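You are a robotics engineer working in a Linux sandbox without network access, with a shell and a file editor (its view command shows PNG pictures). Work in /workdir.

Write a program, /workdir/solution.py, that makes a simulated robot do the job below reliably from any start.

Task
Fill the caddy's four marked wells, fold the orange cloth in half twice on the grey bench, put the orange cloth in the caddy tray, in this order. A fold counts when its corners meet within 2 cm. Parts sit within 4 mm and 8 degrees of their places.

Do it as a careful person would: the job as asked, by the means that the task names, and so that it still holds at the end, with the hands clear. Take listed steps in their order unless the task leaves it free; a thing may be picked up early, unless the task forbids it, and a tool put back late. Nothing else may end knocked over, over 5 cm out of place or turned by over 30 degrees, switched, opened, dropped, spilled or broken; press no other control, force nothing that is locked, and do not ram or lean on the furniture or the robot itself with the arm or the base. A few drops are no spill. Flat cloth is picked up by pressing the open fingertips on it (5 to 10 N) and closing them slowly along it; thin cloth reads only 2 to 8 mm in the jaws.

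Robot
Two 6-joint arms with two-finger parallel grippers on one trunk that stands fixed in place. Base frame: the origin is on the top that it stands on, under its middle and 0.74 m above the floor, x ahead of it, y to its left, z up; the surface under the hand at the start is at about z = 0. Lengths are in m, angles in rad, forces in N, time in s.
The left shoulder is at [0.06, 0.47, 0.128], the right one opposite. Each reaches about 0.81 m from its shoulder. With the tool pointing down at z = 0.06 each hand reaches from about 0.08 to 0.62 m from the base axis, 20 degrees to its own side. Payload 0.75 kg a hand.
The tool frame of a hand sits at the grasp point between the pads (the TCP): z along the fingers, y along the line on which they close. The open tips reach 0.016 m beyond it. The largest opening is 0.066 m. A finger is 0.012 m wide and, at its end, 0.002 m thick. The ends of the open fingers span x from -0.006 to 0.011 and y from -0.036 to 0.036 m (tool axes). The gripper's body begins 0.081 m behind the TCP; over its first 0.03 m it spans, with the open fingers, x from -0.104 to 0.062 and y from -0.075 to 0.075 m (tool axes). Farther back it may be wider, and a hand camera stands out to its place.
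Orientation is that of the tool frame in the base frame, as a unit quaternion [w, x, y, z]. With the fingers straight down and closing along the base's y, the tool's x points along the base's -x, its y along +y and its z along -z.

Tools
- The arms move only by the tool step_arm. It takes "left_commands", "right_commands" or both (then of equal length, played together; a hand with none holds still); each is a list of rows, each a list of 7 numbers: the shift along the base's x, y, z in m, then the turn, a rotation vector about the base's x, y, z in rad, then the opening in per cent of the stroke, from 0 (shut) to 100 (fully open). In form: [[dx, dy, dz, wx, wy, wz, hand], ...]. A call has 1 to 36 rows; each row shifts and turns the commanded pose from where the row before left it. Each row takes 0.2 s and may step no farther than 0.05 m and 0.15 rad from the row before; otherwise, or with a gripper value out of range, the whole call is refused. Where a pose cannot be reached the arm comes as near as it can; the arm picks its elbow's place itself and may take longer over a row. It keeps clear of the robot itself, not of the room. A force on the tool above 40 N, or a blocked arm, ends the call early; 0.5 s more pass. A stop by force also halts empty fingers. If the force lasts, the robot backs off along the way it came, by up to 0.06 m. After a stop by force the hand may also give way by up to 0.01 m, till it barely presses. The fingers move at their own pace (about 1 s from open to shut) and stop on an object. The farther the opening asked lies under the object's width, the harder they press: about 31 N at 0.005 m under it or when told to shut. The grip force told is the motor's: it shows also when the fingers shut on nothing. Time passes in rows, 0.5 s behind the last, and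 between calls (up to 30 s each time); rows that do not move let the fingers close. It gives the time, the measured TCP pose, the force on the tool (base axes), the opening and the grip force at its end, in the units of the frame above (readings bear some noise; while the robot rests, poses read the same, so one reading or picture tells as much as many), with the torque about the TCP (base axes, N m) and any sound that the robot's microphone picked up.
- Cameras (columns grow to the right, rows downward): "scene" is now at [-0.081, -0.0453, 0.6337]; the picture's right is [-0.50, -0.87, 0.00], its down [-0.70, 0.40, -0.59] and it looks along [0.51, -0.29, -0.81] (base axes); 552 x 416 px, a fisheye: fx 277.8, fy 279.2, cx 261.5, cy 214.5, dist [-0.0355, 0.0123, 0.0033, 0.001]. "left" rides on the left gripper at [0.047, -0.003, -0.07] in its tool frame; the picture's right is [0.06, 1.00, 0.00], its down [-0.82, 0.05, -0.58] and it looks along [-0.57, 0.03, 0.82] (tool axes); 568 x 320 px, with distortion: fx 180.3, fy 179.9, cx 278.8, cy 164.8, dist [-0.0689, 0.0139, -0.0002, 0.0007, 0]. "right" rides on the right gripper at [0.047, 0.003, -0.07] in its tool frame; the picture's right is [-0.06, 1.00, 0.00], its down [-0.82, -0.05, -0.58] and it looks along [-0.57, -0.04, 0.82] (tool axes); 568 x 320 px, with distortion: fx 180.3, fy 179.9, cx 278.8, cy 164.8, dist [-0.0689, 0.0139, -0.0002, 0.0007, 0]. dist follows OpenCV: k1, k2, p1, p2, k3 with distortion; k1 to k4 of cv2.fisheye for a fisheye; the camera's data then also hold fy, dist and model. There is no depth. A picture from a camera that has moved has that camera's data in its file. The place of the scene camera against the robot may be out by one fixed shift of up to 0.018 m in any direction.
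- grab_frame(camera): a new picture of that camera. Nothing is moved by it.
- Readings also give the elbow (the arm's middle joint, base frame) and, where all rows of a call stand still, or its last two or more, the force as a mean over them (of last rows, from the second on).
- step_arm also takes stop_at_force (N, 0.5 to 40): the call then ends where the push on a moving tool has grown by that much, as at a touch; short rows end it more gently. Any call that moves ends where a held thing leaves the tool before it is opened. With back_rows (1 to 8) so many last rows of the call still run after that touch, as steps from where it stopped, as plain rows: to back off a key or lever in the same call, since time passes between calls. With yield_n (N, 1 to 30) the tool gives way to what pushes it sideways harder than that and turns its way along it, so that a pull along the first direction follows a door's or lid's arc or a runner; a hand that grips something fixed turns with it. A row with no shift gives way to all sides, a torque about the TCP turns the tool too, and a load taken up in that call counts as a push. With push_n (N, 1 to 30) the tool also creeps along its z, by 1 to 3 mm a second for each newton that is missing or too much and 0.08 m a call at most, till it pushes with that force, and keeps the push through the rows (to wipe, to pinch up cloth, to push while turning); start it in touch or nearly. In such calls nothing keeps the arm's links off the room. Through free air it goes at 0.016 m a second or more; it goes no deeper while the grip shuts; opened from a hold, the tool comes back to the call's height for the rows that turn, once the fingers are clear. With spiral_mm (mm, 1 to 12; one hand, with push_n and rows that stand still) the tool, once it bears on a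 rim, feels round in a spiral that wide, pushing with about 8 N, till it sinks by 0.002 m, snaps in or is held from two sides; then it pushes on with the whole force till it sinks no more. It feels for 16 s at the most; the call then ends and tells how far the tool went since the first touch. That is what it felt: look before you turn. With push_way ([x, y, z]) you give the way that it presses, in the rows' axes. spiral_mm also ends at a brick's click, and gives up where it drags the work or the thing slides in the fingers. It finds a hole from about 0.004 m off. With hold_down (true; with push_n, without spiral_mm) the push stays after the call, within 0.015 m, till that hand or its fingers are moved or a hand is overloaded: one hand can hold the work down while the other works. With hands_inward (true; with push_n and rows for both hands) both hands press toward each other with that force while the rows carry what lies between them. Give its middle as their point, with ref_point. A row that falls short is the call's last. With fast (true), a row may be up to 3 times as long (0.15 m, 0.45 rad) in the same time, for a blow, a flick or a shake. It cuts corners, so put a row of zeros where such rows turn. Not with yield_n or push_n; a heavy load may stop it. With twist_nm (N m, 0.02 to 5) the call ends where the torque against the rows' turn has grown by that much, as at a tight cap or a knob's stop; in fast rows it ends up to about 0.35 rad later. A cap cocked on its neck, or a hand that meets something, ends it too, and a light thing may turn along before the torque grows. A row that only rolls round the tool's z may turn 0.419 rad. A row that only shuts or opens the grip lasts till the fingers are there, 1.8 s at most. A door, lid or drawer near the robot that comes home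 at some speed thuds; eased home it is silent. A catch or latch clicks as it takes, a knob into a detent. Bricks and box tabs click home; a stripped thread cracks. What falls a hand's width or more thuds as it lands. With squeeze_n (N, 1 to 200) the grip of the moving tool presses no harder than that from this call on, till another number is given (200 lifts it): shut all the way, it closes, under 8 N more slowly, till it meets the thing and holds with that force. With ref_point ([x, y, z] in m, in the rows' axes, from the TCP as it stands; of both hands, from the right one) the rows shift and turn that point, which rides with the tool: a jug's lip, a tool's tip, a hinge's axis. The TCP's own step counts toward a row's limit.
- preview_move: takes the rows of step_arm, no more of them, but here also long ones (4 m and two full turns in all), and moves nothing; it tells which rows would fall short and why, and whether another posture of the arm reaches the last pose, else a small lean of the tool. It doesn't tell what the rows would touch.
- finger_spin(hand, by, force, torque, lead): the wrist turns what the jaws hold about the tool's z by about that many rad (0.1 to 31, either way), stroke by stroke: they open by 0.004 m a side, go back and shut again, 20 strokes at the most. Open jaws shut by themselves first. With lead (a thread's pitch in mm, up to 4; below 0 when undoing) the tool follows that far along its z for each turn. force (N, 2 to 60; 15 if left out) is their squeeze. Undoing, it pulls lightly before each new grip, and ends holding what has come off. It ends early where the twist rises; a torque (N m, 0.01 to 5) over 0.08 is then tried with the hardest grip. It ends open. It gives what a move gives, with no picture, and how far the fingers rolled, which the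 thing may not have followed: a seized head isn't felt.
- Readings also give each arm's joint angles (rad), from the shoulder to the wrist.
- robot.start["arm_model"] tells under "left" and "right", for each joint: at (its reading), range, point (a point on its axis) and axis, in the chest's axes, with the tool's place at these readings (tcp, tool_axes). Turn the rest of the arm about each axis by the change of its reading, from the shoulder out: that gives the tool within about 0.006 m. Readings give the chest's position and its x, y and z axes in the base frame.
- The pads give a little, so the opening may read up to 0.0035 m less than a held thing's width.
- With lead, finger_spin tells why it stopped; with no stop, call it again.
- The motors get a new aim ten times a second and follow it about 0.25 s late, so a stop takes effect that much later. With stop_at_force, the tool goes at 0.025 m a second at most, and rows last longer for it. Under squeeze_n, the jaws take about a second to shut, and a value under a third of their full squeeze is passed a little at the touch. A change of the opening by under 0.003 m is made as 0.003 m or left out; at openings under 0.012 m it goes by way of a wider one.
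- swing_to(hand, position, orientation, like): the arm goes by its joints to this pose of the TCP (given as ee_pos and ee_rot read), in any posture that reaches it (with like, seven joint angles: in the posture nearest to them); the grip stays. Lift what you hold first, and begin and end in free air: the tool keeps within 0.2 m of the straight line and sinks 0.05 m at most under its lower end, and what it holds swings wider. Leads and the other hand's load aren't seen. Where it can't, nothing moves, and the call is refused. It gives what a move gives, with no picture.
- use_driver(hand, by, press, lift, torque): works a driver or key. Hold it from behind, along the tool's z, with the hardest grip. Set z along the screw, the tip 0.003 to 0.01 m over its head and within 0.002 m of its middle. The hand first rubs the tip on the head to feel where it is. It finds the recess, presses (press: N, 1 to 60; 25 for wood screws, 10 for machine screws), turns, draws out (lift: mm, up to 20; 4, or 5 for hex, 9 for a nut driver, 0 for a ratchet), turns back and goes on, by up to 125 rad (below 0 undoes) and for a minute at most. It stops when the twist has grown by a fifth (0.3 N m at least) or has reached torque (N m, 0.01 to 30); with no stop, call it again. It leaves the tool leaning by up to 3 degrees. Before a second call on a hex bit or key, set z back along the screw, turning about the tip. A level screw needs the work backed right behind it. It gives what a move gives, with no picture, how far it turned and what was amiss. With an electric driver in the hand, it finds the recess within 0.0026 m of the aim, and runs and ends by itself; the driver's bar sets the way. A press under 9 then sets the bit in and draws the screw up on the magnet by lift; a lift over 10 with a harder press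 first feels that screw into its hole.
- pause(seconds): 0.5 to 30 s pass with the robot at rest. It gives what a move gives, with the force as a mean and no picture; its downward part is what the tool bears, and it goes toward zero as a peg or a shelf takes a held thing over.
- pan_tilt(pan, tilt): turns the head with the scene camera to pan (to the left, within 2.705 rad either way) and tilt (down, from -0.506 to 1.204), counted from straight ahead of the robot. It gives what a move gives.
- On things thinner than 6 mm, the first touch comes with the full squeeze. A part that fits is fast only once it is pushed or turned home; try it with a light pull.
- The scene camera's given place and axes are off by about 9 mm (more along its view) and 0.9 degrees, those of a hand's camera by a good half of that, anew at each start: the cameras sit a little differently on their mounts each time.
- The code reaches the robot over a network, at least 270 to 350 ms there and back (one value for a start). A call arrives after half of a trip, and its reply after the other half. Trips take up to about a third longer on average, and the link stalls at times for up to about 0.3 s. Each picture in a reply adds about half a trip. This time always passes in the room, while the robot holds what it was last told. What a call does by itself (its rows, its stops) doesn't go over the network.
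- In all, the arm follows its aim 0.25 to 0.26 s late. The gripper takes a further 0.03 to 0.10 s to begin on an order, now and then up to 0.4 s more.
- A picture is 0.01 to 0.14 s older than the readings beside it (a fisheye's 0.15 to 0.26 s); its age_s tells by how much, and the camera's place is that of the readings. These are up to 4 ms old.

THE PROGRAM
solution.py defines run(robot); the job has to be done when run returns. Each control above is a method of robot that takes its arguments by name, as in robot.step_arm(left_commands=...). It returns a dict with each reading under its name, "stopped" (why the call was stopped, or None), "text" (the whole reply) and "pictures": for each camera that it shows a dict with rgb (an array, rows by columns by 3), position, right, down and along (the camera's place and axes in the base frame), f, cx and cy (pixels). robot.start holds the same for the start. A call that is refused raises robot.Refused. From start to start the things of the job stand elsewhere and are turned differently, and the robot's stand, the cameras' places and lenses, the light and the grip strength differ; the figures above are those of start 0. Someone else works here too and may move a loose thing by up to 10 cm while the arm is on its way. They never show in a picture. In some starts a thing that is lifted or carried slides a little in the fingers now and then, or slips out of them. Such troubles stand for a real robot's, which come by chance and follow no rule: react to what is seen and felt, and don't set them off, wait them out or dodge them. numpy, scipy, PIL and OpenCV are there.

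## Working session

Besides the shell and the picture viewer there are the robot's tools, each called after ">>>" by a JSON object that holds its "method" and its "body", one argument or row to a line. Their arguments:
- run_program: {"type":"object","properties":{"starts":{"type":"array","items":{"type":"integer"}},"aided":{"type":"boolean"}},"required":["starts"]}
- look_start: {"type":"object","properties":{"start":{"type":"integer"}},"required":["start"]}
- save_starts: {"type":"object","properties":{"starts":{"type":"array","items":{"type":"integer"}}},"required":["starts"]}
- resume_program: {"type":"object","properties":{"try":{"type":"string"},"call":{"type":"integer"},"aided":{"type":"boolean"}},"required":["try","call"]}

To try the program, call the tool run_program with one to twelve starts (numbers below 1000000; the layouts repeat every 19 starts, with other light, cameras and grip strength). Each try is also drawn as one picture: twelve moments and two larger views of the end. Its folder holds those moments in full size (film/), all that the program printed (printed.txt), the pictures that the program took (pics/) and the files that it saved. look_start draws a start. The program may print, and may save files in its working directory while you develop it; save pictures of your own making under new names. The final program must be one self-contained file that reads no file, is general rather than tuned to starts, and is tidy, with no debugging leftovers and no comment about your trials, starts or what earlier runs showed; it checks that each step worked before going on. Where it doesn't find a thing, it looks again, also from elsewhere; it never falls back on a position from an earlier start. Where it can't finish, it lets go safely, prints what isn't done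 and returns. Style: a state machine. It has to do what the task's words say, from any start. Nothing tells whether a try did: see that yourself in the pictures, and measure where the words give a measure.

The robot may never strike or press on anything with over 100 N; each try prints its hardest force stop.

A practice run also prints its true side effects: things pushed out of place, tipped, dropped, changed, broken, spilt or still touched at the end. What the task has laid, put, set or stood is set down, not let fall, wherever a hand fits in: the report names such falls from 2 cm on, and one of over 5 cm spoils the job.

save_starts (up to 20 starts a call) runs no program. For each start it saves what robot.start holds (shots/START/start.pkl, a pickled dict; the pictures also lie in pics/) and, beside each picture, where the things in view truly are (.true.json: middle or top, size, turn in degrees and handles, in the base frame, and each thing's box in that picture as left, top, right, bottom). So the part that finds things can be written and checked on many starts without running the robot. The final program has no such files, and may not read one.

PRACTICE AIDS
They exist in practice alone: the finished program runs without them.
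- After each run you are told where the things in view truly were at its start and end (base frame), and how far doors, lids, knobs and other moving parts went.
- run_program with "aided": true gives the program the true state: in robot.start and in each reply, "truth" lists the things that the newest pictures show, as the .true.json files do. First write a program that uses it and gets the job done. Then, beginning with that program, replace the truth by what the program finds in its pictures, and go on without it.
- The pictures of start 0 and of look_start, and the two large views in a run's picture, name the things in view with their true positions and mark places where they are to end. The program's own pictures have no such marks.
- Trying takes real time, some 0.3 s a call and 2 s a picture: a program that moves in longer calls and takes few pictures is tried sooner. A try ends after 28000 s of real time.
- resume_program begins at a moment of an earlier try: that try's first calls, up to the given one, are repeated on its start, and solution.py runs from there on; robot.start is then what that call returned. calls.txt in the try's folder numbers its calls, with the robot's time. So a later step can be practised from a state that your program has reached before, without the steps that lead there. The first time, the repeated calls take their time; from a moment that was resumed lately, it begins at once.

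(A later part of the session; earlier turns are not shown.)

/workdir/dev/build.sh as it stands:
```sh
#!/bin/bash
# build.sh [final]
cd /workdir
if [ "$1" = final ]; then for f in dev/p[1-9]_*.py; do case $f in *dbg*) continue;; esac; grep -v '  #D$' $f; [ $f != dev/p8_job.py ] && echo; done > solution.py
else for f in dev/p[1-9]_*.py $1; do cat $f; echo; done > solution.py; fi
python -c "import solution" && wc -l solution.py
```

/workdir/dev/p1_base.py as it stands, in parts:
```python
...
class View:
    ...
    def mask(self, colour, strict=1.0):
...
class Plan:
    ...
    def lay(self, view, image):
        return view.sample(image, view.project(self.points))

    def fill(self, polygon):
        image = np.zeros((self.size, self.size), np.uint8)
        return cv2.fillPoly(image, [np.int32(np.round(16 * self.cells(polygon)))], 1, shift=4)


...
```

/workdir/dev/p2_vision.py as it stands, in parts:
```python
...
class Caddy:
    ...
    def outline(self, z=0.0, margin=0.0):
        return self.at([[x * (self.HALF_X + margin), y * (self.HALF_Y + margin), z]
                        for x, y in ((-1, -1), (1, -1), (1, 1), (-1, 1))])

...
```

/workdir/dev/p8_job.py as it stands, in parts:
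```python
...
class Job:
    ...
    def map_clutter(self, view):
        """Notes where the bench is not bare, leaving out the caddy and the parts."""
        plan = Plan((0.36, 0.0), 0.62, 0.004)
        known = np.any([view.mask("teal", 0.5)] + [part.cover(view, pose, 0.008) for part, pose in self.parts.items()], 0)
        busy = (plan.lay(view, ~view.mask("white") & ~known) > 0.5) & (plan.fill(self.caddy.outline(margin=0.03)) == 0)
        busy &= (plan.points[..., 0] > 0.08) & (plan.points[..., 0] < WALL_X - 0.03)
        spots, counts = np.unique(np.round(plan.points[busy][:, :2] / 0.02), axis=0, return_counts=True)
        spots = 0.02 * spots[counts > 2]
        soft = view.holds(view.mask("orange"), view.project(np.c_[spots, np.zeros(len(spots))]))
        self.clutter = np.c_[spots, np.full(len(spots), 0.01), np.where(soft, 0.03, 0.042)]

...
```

View /workdir/tmp/a.png

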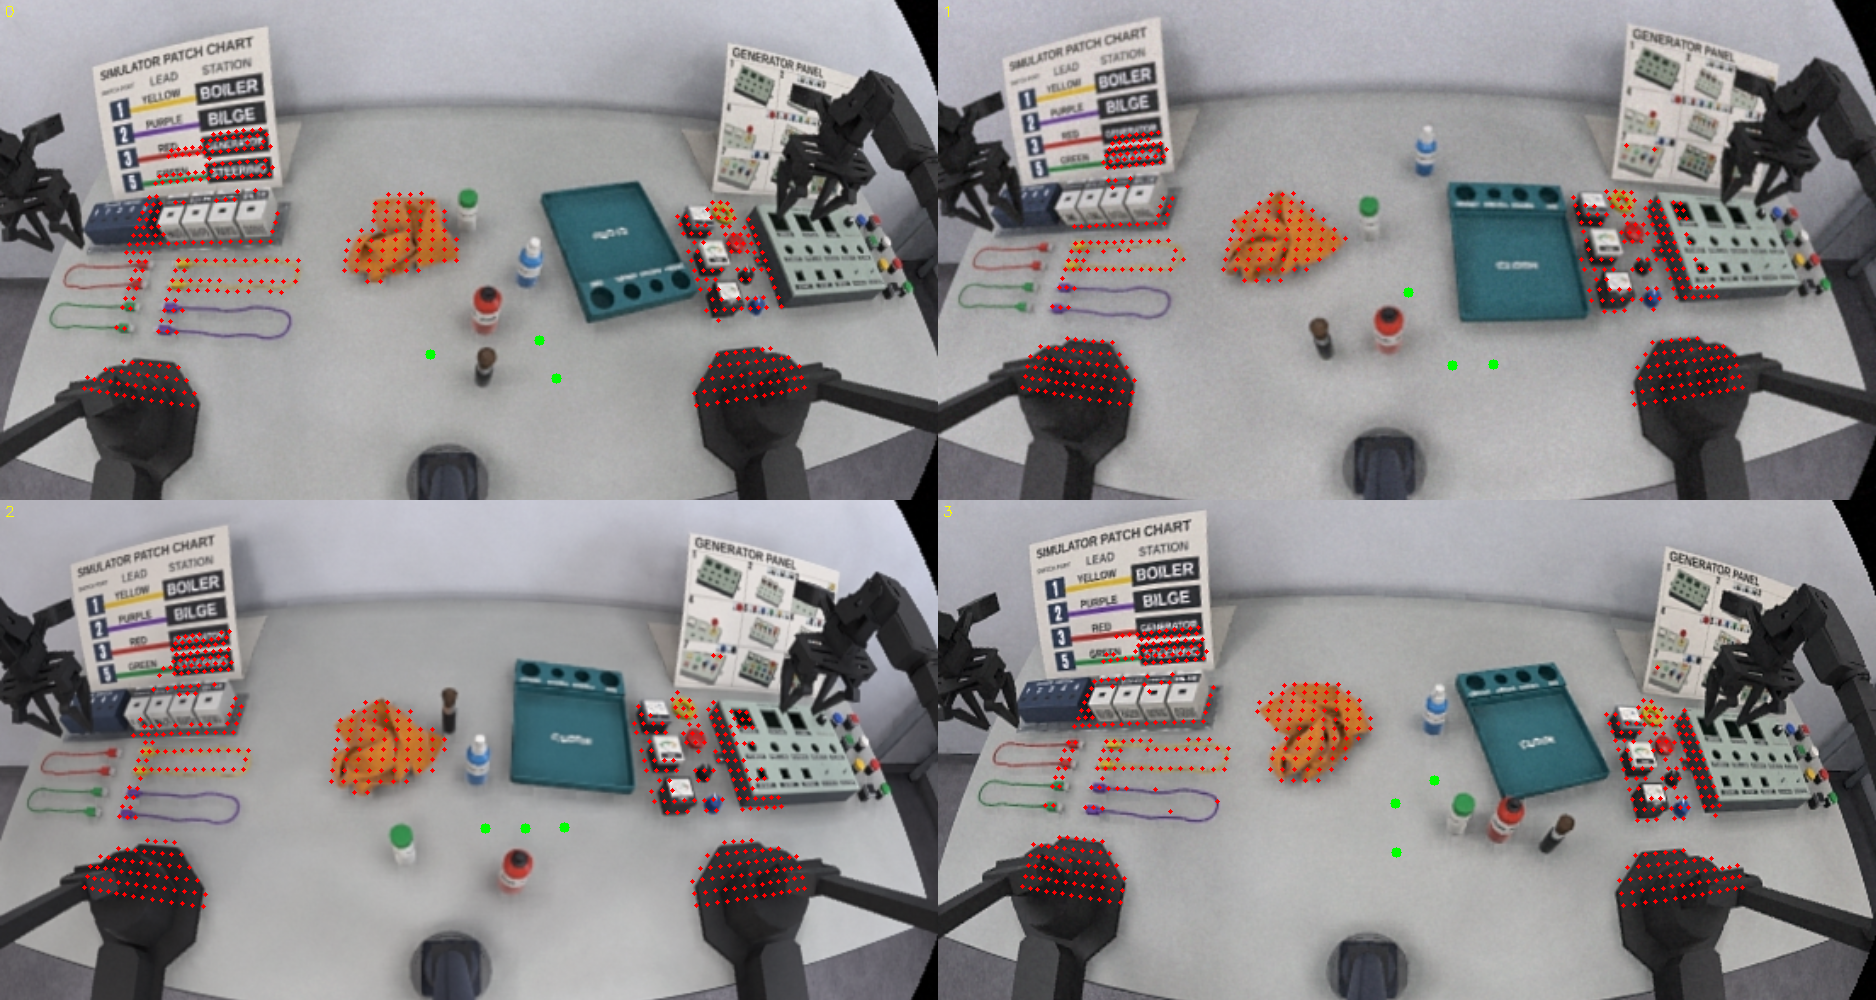

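```bash
cd /workdir; python - <<'E'
s=open('/workdir/dev/p8_job.py').read()
s=s.replace('''        busy = (plan.lay(view, ~view.mask("white") & ~known) > 0.5) & (plan.fill(self.caddy.outline(margin=0.03)) == 0)
''','''        busy = plan.lay(view, ((view.sat > 0.14) | (view.val < 0.55)) & ~known) > 0.5
        busy &= plan.fill(self.caddy.outline(margin=0.03)) == 0
''')
open('/workdir/dev/p8_job.py','w').write(s)
E
dev/build.sh
```

```text
1193 solution.py
```

>>> {"method": "run_program", "body": {
  "starts": [1,7,10,11,12,17,15,3],
  "aided": true
}}

```text
start 1: the program ran to its end; ended at 573 s after 263 calls; force stops 0; side effects: none; picture: runs/010_start1/film.png
truly, at the start (base frame, m): teal caddy middle [0.331, -0.209, 0.014], turned -90.0 degrees; small spray bottle middle [0.506, -0.073, 0.05], turned 97.0 degrees; lens brush middle [0.165, 0.079, 0.048], turned -91.0 degrees; swab tube middle [0.363, 0.021, 0.04], turned -113.0 degrees; air duster can middle [0.18, -0.006, 0.05], turned 16.0 degrees; orange cloth middle [0.342, 0.165, 0.018], its own corners [[0.298, 0.245, 0.008], [0.333, 0.169, 0.001], [0.292, 0.124, 0.022], [0.395, 0.254, 0.001]], 27% lying open; grey bench top [0.341, -0.025, 0.0], turned -90.0 degrees; caddy tray top [0.303, -0.209, 0.004], turned -90.0 degrees; white panel meter middle [0.326, -0.36, 0.021], turned -90.0 degrees; black panel meter middle [0.246, -0.36, 0.021], turned -90.0 degrees; grey panel meter middle [0.406, -0.36, 0.021], turned -90.0 degrees; red mushroom head middle [0.364, -0.438, 0.013], turned -90.0 degrees; black pointer knob middle [0.298, -0.438, 0.01], turned -90.0 degrees; blue pointer knob middle [0.237, -0.438, 0.01], turned -90.0 degrees; yellow stop collar middle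 [0.441, -0.443, 0.005], turned -90.0 degrees; yellow patch lead middle [0.326, 0.434, 0.003]
truly, at the end (base frame, m): teal caddy middle [0.331, -0.209, 0.014], turned -90.0 degrees; small spray bottle middle [0.429, -0.135, 0.054], turned 85.0 degrees; lens brush middle [0.429, -0.185, 0.052], turned -44.0 degrees; swab tube middle [0.43, -0.23, 0.044], turned 142.0 degrees; air duster can middle [0.429, -0.282, 0.054], turned 1.0 degrees; orange cloth middle [0.342, 0.165, 0.018], its own corners [[0.298, 0.245, 0.008], [0.333, 0.169, 0.001], [0.292, 0.124, 0.022], [0.395, 0.254, 0.001]], 27% lying open; grey bench top [0.341, -0.025, 0.0], turned -90.0 degrees; caddy tray top [0.303, -0.209, 0.004], turned -90.0 degrees; blue pointer knob middle [0.237, -0.438, 0.01], turned -90.0 degrees; black pointer knob middle [0.298, -0.438, 0.01], turned -90.0 degrees; black panel meter middle [0.246, -0.36, 0.021], turned -90.0 degrees; purple network plug middle [0.217, 0.569, 0.007], turned 0.0 degrees; purple patch lead middle [0.238, 0.434, 0.003]; purple network plug middle [0.259, 0.569, 0.007], turned 0.0 degrees; red mushroom head middle [0.364, -0.438, 0.013], turned -90.0 degrees; white panel meter middle [0.326, -0.36, 0.021], turned -90.0 degrees

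start 7: the program ran to its end; ended at 295 s after 198 calls; force stops 0; side effects: none; picture: runs/010_start7/film.png
truly, at the start (base frame, m): teal caddy middle [0.529, -0.148, 0.014], turned 85.0 degrees; small spray bottle middle [0.457, 0.096, 0.05], turned 63.0 degrees; lens brush middle [0.273, -0.11, 0.048], turned 42.0 degrees; swab tube middle [0.235, -0.026, 0.04], turned -132.0 degrees; air duster can middle [0.123, -0.139, 0.05], turned 26.0 degrees; orange cloth middle [0.307, 0.12, 0.019], its own corners [[0.244, 0.206, 0.03], [0.286, 0.12, 0.001], [0.255, 0.084, 0.006], [0.375, 0.183, 0.001]], 26% lying open; grey bench top [0.341, -0.025, 0.0], turned -90.0 degrees; caddy tray top [0.557, -0.151, 0.004], turned 85.0 degrees; white panel meter middle [0.326, -0.36, 0.021], turned -90.0 degrees; black panel meter middle [0.246, -0.36, 0.021], turned -90.0 degrees; grey panel meter middle [0.406, -0.36, 0.021], turned -90.0 degrees; yellow patch lead middle [0.326, 0.434, 0.003]; purple patch lead middle [0.238, 0.434, 0.003]; black pointer knob middle [0.298, -0.438, 0.01], turned -90.0 degrees; red mushroom head middle [0.364, -0.438, 0.013], turned -90.0 degrees; blue pointer knob middle [0.237, -0.438, 0.01], turned -90.0 degrees
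truly, at the end (base frame, m): teal caddy middle [0.529, -0.148, 0.014], turned 85.0 degrees; small spray bottle middle [0.425, -0.211, 0.054], turned 39.0 degrees; lens brush middle [0.429, -0.163, 0.052], turned 49.0 degrees; swab tube middle [0.434, -0.116, 0.044], turned -120.0 degrees; air duster can middle [0.439, -0.066, 0.054], turned 11.0 degrees; orange cloth middle [0.307, 0.12, 0.019], its own corners [[0.244, 0.206, 0.03], [0.286, 0.12, 0.001], [0.255, 0.084, 0.006], [0.375, 0.183, 0.001]], 26% lying open; grey bench top [0.341, -0.025, 0.0], turned -90.0 degrees; caddy tray top [0.557, -0.151, 0.004], turned 85.0 degrees; blue pointer knob middle [0.237, -0.438, 0.01], turned -90.0 degrees; black pointer knob middle [0.298, -0.438, 0.01], turned -90.0 degrees; black panel meter middle [0.246, -0.36, 0.021], turned -90.0 degrees; purple network plug middle [0.217, 0.569, 0.007], turned 0.0 degrees; white panel meter middle [0.326, -0.36, 0.021], turned -90.0 degrees; red mushroom head middle [0.364, -0.438, 0.013], turned -90.0 degrees; purple patch lead middle [0.238, 0.434, 0.003]; purple network plug middle [0.259, 0.569, 0.007], turned 0.0 degrees

start 10: the program ran to its end; ended at 236 s after 145 calls; force stops 0; side effects: none; picture: runs/010_start10/film.png
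truly, at the start (base frame, m): teal caddy middle [0.433, -0.151, 0.014], turned 77.0 degrees; small spray bottle middle [0.457, 0.091, 0.05], turned 85.0 degrees; lens brush middle [0.229, -0.024, 0.048], turned 118.0 degrees; swab tube middle [0.326, 0.013, 0.04], turned 76.0 degrees; air duster can middle [0.192, 0.044, 0.05], turned -169.0 degrees; orange cloth middle [0.395, 0.181, 0.017], its own corners [[0.3, 0.232, 0.005], [0.365, 0.179, 0.001], [0.414, 0.127, 0.039], [0.449, 0.285, 0.001]], 33% lying open; grey bench top [0.341, -0.025, 0.0], turned -90.0 degrees; caddy tray top [0.459, -0.157, 0.004], turned 77.0 degrees; white panel meter middle [0.326, -0.36, 0.021], turned -90.0 degrees; grey panel meter middle [0.406, -0.36, 0.021], turned -90.0 degrees; black panel meter middle [0.246, -0.36, 0.021], turned -90.0 degrees; red mushroom head middle [0.364, -0.438, 0.013], turned -90.0 degrees; black pointer knob middle [0.298, -0.438, 0.01], turned -90.0 degrees; blue pointer knob middle [0.237, -0.438, 0.01], turned -90.0 degrees; yellow stop collar middle [0.441, -0.443, 0.005], turned -90.0 degrees; yellow patch lead middle [0.325, 0.434, 0.003]
truly, at the end (base frame, m): teal caddy middle [0.433, -0.151, 0.014], turned 77.0 degrees; small spray bottle middle [0.32, -0.2, 0.054], turned 59.0 degrees; lens brush middle [0.331, -0.153, 0.052], turned 99.0 degrees; swab tube middle [0.342, -0.107, 0.044], turned 137.0 degrees; air duster can middle [0.355, -0.056, 0.054], turned 170.0 degrees; orange cloth middle [0.395, 0.179, 0.016], its own corners [[0.3, 0.233, 0.005], [0.365, 0.179, 0.001], [0.439, 0.057, 0.002], [0.45, 0.285, 0.001]], 36% lying open; grey bench top [0.341, -0.025, 0.0], turned -90.0 degrees; caddy tray top [0.459, -0.157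, 0.004], turned 77.0 degrees; blue pointer knob middle [0.237, -0.438, 0.01], turned -90.0 degrees; black pointer knob middle [0.298, -0.438, 0.01], turned -90.0 degrees; black panel meter middle [0.246, -0.36, 0.021], turned -90.0 degrees; red mushroom head middle [0.364, -0.438, 0.013], turned -90.0 degrees; purple network plug middle [0.217, 0.57, 0.007], turned 0.0 degrees; white panel meter middle [0.326, -0.36, 0.021], turned -90.0 degrees; purple network plug middle [0.259, 0.57, 0.007], turned 0.0 degrees; purple patch lead middle [0.237, 0.434, 0.003]

start 11: the program ran to its end; ended at 822 s after 426 calls; force stops 1, the hardest at 42 N; side effects: none; picture: runs/010_start11/film.png
truly, at the start (base frame, m): teal caddy middle [0.283, -0.191, 0.014], turned -82.0 degrees; small spray bottle middle [0.184, 0.095, 0.05], turned -57.0 degrees; lens brush middle [0.475, 0.086, 0.048], turned -14.0 degrees; swab tube middle [0.483, -0.113, 0.04], turned -50.0 degrees; air duster can middle [0.363, -0.024, 0.05], turned -63.0 degrees; orange cloth middle [0.363, 0.191, 0.02], its own corners [[0.298, 0.259, 0.015], [0.345, 0.192, 0.001], [0.309, 0.155, 0.001], [0.442, 0.245, 0.001]], 24% lying open; grey bench top [0.341, -0.025, 0.0], turned -90.0 degrees; caddy tray top [0.256, -0.195, 0.004], turned -82.0 degrees; white panel meter middle [0.326, -0.36, 0.021], turned -90.0 degrees; black panel meter middle [0.246, -0.36, 0.021], turned -90.0 degrees; grey panel meter middle [0.406, -0.36, 0.021], turned -90.0 degrees; black pointer knob middle [0.298, -0.438, 0.01], turned -90.0 degrees; red mushroom head middle [0.364, -0.438, 0.013], turned -90.0 degrees; yellow patch lead middle [0.325, 0.434, 0.003]; blue pointer knob middle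 [0.237, -0.438, 0.01], turned -90.0 degrees; purple patch lead middle [0.237, 0.434, 0.003]
truly, at the end (base frame, m): teal caddy middle [0.263, -0.054, 0.014], turned -4.0 degrees; small spray bottle middle [0.195, 0.049, 0.054], turned -68.0 degrees; lens brush middle [0.206, 0.161, 0.012], turned 25.0 degrees; swab tube middle [0.291, 0.043, 0.044], turned 12.0 degrees; air duster can middle [0.331, -0.053, 0.023], turned -173.0 degrees; orange cloth middle [0.363, 0.191, 0.02], its own corners [[0.298, 0.258, 0.015], [0.345, 0.192, 0.001], [0.309, 0.156, 0.001], [0.442, 0.245, 0.001]], 24% lying open; grey bench top [0.341, -0.025, 0.0], turned -90.0 degrees; caddy tray top [0.261, -0.082, 0.004], turned -4.0 degrees; purple network plug middle [0.217, 0.57, 0.007], turned 0.0 degrees; blue pointer knob middle [0.237, -0.438, 0.01], turned -90.0 degrees; purple network plug middle [0.259, 0.57, 0.007], turned 0.0 degrees; black pointer knob middle [0.298, -0.438, 0.01], turned -90.0 degrees; purple patch lead middle [0.237, 0.434, 0.003]; black panel meter middle [0.246, -0.36, 0.021], turned -90.0 degrees; yellow network plug middle [0.305, 0.57, 0.007], turned 0.0 degrees; white panel meter middle [0.326, -0.36, 0.021], turned -90.0 degrees

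start 12: the program ran to its end; ended at 601 s after 347 calls; force stops 0; side effects: kit duster is still touched; picture: runs/010_start12/film.png
truly, at the start (base frame, m): teal caddy middle [0.333, -0.15, 0.014], turned -88.0 degrees; small spray bottle middle [0.425, 0.03, 0.05], turned 118.0 degrees; lens brush middle [0.367, 0.043, 0.048], turned 144.0 degrees; swab tube middle [0.267, 0.153, 0.04], turned 179.0 degrees; air duster can middle [0.295, 0.084, 0.05], turned 105.0 degrees; orange cloth middle [0.363, 0.211, 0.019], its own corners [[0.293, 0.271, 0.013], [0.349, 0.213, 0.001], [0.311, 0.169, 0.011], [0.437, 0.275, 0.003]], 24% lying open; grey bench top [0.341, 0.025, 0.0], turned -90.0 degrees; caddy tray top [0.305, -0.151, 0.004], turned -88.0 degrees; black panel meter middle [0.246, -0.31, 0.021], turned -90.0 degrees; white panel meter middle [0.326, -0.31, 0.021], turned -90.0 degrees; grey panel meter middle [0.406, -0.31, 0.021], turned -90.0 degrees; yellow patch lead middle [0.325, 0.484, 0.003]; purple patch lead middle [0.237, 0.484, 0.003]; black pointer knob middle [0.298, -0.388, 0.01], turned -90.0 degrees; blue pointer knob middle [0.237, -0.388, 0.01], turned -90.0 degrees; red mushroom head middle [0.364, -0.388, 0.013], turned -90.0 degrees
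truly, at the end (base frame, m): teal caddy middle [0.333, -0.15, 0.014], turned -88.0 degrees; small spray bottle middle [0.523, -0.065, 0.017], turned 92.0 degrees; lens brush middle [0.433, -0.119, 0.052], turned 113.0 degrees; swab tube middle [0.433, -0.167, 0.044], turned 79.0 degrees; air duster can middle [0.463, -0.206, 0.133], turned 115.0 degrees; orange cloth middle [0.363, 0.211, 0.019], its own corners [[0.293, 0.271, 0.013], [0.349, 0.213, 0.001], [0.311, 0.169, 0.011], [0.437, 0.275, 0.003]], 24% lying open; grey bench top [0.341, 0.025, 0.0], turned -90.0 degrees; caddy tray top [0.306, -0.151, 0.004], turned -88.0 degrees; grey panel meter middle [0.406, -0.31, 0.021], turned -90.0 degrees; white panel meter middle [0.326, -0.31, 0.021], turned -90.0 degrees; yellow stop collar middle [0.441, -0.393, 0.005], turned -90.0 degrees; red mushroom head middle [0.364, -0.388, 0.013], turned -90.0 degrees; purple patch lead middle [0.237, 0.484, 0.003]; yellow patch lead middle [0.325, 0.484, 0.003]; black panel meter middle [0.246, -0.31, 0.021], turned -90.0 degrees; purple network plug middle [0.217, 0.62, 0.007], turned 0.0 degrees

start 17: the program ran to its end; ended at 142 s after 96 calls; force stops 0; side effects: none; picture: runs/010_start17/film.png
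truly, at the start (base frame, m): teal caddy middle [0.307, -0.144, 0.014], turned -79.0 degrees; small spray bottle middle [0.519, -0.038, 0.05], turned -24.0 degrees; lens brush middle [0.255, 0.113, 0.048], turned 115.0 degrees; swab tube middle [0.304, 0.053, 0.04], turned -46.0 degrees; air duster can middle [0.209, 0.048, 0.05], turned 170.0 degrees; orange cloth middle [0.393, 0.251, 0.02], its own corners [[0.309, 0.291, 0.01], [0.362, 0.243, 0.001], [0.367, 0.22, 0.011], [0.486, 0.321, 0.001]], 27% lying open; grey bench top [0.341, 0.025, 0.0], turned -90.0 degrees; caddy tray top [0.28, -0.149, 0.004], turned -79.0 degrees; white panel meter middle [0.326, -0.31, 0.021], turned -90.0 degrees; black panel meter middle [0.246, -0.31, 0.021], turned -90.0 degrees; grey panel meter middle [0.406, -0.31, 0.021], turned -90.0 degrees; red mushroom head middle [0.364, -0.388, 0.013], turned -90.0 degrees; black pointer knob middle [0.298, -0.388, 0.01], turned -90.0 degrees; yellow patch lead middle [0.326, 0.484, 0.003]; blue pointer knob middle [0.237, -0.388, 0.01], turned -90.0 degrees; purple patch lead middle [0.238, 0.484, 0.003]
truly, at the end (base frame, m): teal caddy middle [0.307, -0.144, 0.014], turned -79.0 degrees; small spray bottle middle [0.389, -0.053, 0.054], turned -26.0 degrees; lens brush middle [0.12, -0.148, 0.048], turned 103.0 degrees; swab tube middle [0.304, 0.053, 0.04], turned -46.0 degrees; air duster can middle [0.209, 0.048, 0.05], turned 170.0 degrees; orange cloth middle [0.393, 0.251, 0.02], its own corners [[0.309, 0.291, 0.01], [0.362, 0.243, 0.001], [0.367, 0.22, 0.011], [0.486, 0.321, 0.001]], 27% lying open; grey bench top [0.341, 0.025, 0.0], turned -90.0 degrees; caddy tray top [0.28, -0.149, 0.004], turned -79.0 degrees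; black panel meter middle [0.246, -0.31, 0.021], turned -90.0 degrees; blue pointer knob middle [0.237, -0.388, 0.01], turned -90.0 degrees; black pointer knob middle [0.298, -0.388, 0.01], turned -90.0 degrees; red mushroom head middle [0.364, -0.388, 0.013], turned -90.0 degrees; white panel meter middle [0.326, -0.31, 0.021], turned -90.0 degrees; grey panel meter middle [0.406, -0.31, 0.021], turned -90.0 degrees; yellow stop collar middle [0.441, -0.393, 0.005], turned -90.0 degrees; leaflet middle [0.595, -0.6, 0.133], turned -90.0 degrees

start 15: the program ran to its end; ended at 501 s after 217 calls; force stops 0; side effects: none; picture: runs/010_start15/film.png
truly, at the start (base frame, m): teal caddy middle [0.395, -0.271, 0.014], turned -77.0 degrees; small spray bottle middle [0.394, -0.099, 0.05], turned 68.0 degrees; lens brush middle [0.18, -0.262, 0.048], turned 64.0 degrees; swab tube middle [0.214, -0.124, 0.04], turned 91.0 degrees; air duster can middle [0.206, -0.189, 0.05], turned 176.0 degrees; orange cloth middle [0.371, 0.09, 0.018], its own corners [[0.28, 0.131, 0.017], [0.322, 0.093, 0.001], [0.361, 0.042, 0.017], [0.425, 0.198, 0.001]], 32% lying open; grey bench top [0.341, -0.125, 0.0], turned -90.0 degrees; caddy tray top [0.368, -0.277, 0.004], turned -77.0 degrees; yellow network plug middle [0.347, 0.469, 0.007], turned 0.0 degrees; yellow network plug middle [0.305, 0.469, 0.007], turned 0.0 degrees; red network plug middle [0.347, 0.551, 0.007], turned -180.0 degrees; patch chart middle [0.615, 0.51, 0.133], turned -90.0 degrees; red network plug middle [0.305, 0.551, 0.007], turned -180.0 degrees; white panel meter middle [0.326, -0.46, 0.021], turned -90.0 degrees; purple network plug middle [0.259, 0.469, 0.007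], turned 0.0 degrees; black panel meter middle [0.246, -0.46, 0.021], turned -90.0 degrees
truly, at the end (base frame, m): teal caddy middle [0.395, -0.271, 0.014], turned -77.0 degrees; small spray bottle middle [0.473, -0.176, 0.054], turned 56.0 degrees; lens brush middle [0.484, -0.224, 0.052], turned 92.0 degrees; swab tube middle [0.496, -0.268, 0.044], turned 40.0 degrees; air duster can middle [0.507, -0.319, 0.054], turned -165.0 degrees; orange cloth middle [0.371, 0.09, 0.018], its own corners [[0.28, 0.131, 0.017], [0.322, 0.093, 0.001], [0.361, 0.042, 0.017], [0.425, 0.198, 0.001]], 32% lying open; grey bench top [0.341, -0.125, 0.0], turned -90.0 degrees; caddy tray top [0.368, -0.277, 0.004], turned -77.0 degrees; black panel meter middle [0.246, -0.46, 0.021], turned -90.0 degrees; purple network plug middle [0.217, 0.469, 0.007], turned 0.0 degrees; white panel meter middle [0.326, -0.46, 0.021], turned -90.0 degrees; purple network plug middle [0.259, 0.469, 0.007], turned 0.0 degrees; green network plug middle [0.217, 0.551, 0.007], turned 180.0 degrees; green network plug middle [0.259, 0.551, 0.007], turned 180.0 degrees; blue pointer knob middle [0.237, -0.538, 0.01], turned -90.0 degrees; yellow network plug middle [0.305, 0.469, 0.007], turned 0.0 degrees

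start 3: the program ran to its end; ended at 368 s after 206 calls; force stops 0; side effects: none; picture: runs/010_start3/film.png
truly, at the start (base frame, m): teal caddy middle [0.516, -0.179, 0.014], turned 108.0 degrees; small spray bottle middle [0.201, -0.143, 0.05], turned -166.0 degrees; lens brush middle [0.18, -0.049, 0.048], turned 2.0 degrees; swab tube middle [0.533, -0.012, 0.04], turned 11.0 degrees; air duster can middle [0.358, 0.005, 0.05], turned -92.0 degrees; orange cloth middle [0.323, 0.14, 0.02], its own corners [[0.249, 0.206, 0.016], [0.293, 0.138, 0.003], [0.28, 0.088, 0.001], [0.392, 0.219, 0.001]], 27% lying open; grey bench top [0.341, -0.025, 0.0], turned -90.0 degrees; caddy tray top [0.542, -0.171, 0.004], turned 108.0 degrees; grey panel meter middle [0.406, -0.36, 0.021], turned -90.0 degrees; white panel meter middle [0.326, -0.36, 0.021], turned -90.0 degrees; black panel meter middle [0.246, -0.36, 0.021], turned -90.0 degrees; red mushroom head middle [0.364, -0.438, 0.013], turned -90.0 degrees; black pointer knob middle [0.298, -0.438, 0.01], turned -90.0 degrees; yellow stop collar middle [0.441, -0.443, 0.005], turned -90.0 degrees; blue pointer knob middle [0.237, -0.438, 0.01], turned -90.0 degrees; yellow patch lead middle [0.325, 0.434, 0.003]
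truly, at the end (base frame, m): teal caddy middle [0.516, -0.179, 0.014], turned 108.0 degrees; small spray bottle middle [0.524, -0.236, 0.021], turned -36.0 degrees; lens brush middle [0.428, -0.232, 0.052], turned -6.0 degrees; swab tube middle [0.463, -0.153, 0.033], turned -78.0 degrees; air duster can middle [0.4, -0.138, 0.054], turned -154.0 degrees; orange cloth middle [0.323, 0.14, 0.02], its own corners [[0.249, 0.206, 0.016], [0.293, 0.138, 0.003], [0.28, 0.088, 0.001], [0.392, 0.219, 0.001]], 27% lying open; grey bench top [0.341, -0.025, 0.0], turned -90.0 degrees; caddy tray top [0.542, -0.171, 0.004], turned 108.0 degrees; blue pointer knob middle [0.237, -0.438, 0.01], turned -90.0 degrees; black pointer knob middle [0.298, -0.438, 0.01], turned -90.0 degrees; purple network plug middle [0.217, 0.57, 0.007], turned 0.0 degrees; purple network plug middle [0.259, 0.57, 0.007], turned 0.0 degrees; purple patch lead middle [0.237, 0.434, 0.003]; black panel meter middle [0.246, -0.36, 0.021], turned -90.0 degrees; yellow network plug middle [0.305, 0.57, 0.007], turned 0.0 degrees; red mushroom head middle [0.364, -0.438, 0.013], turned -90.0 degrees
```

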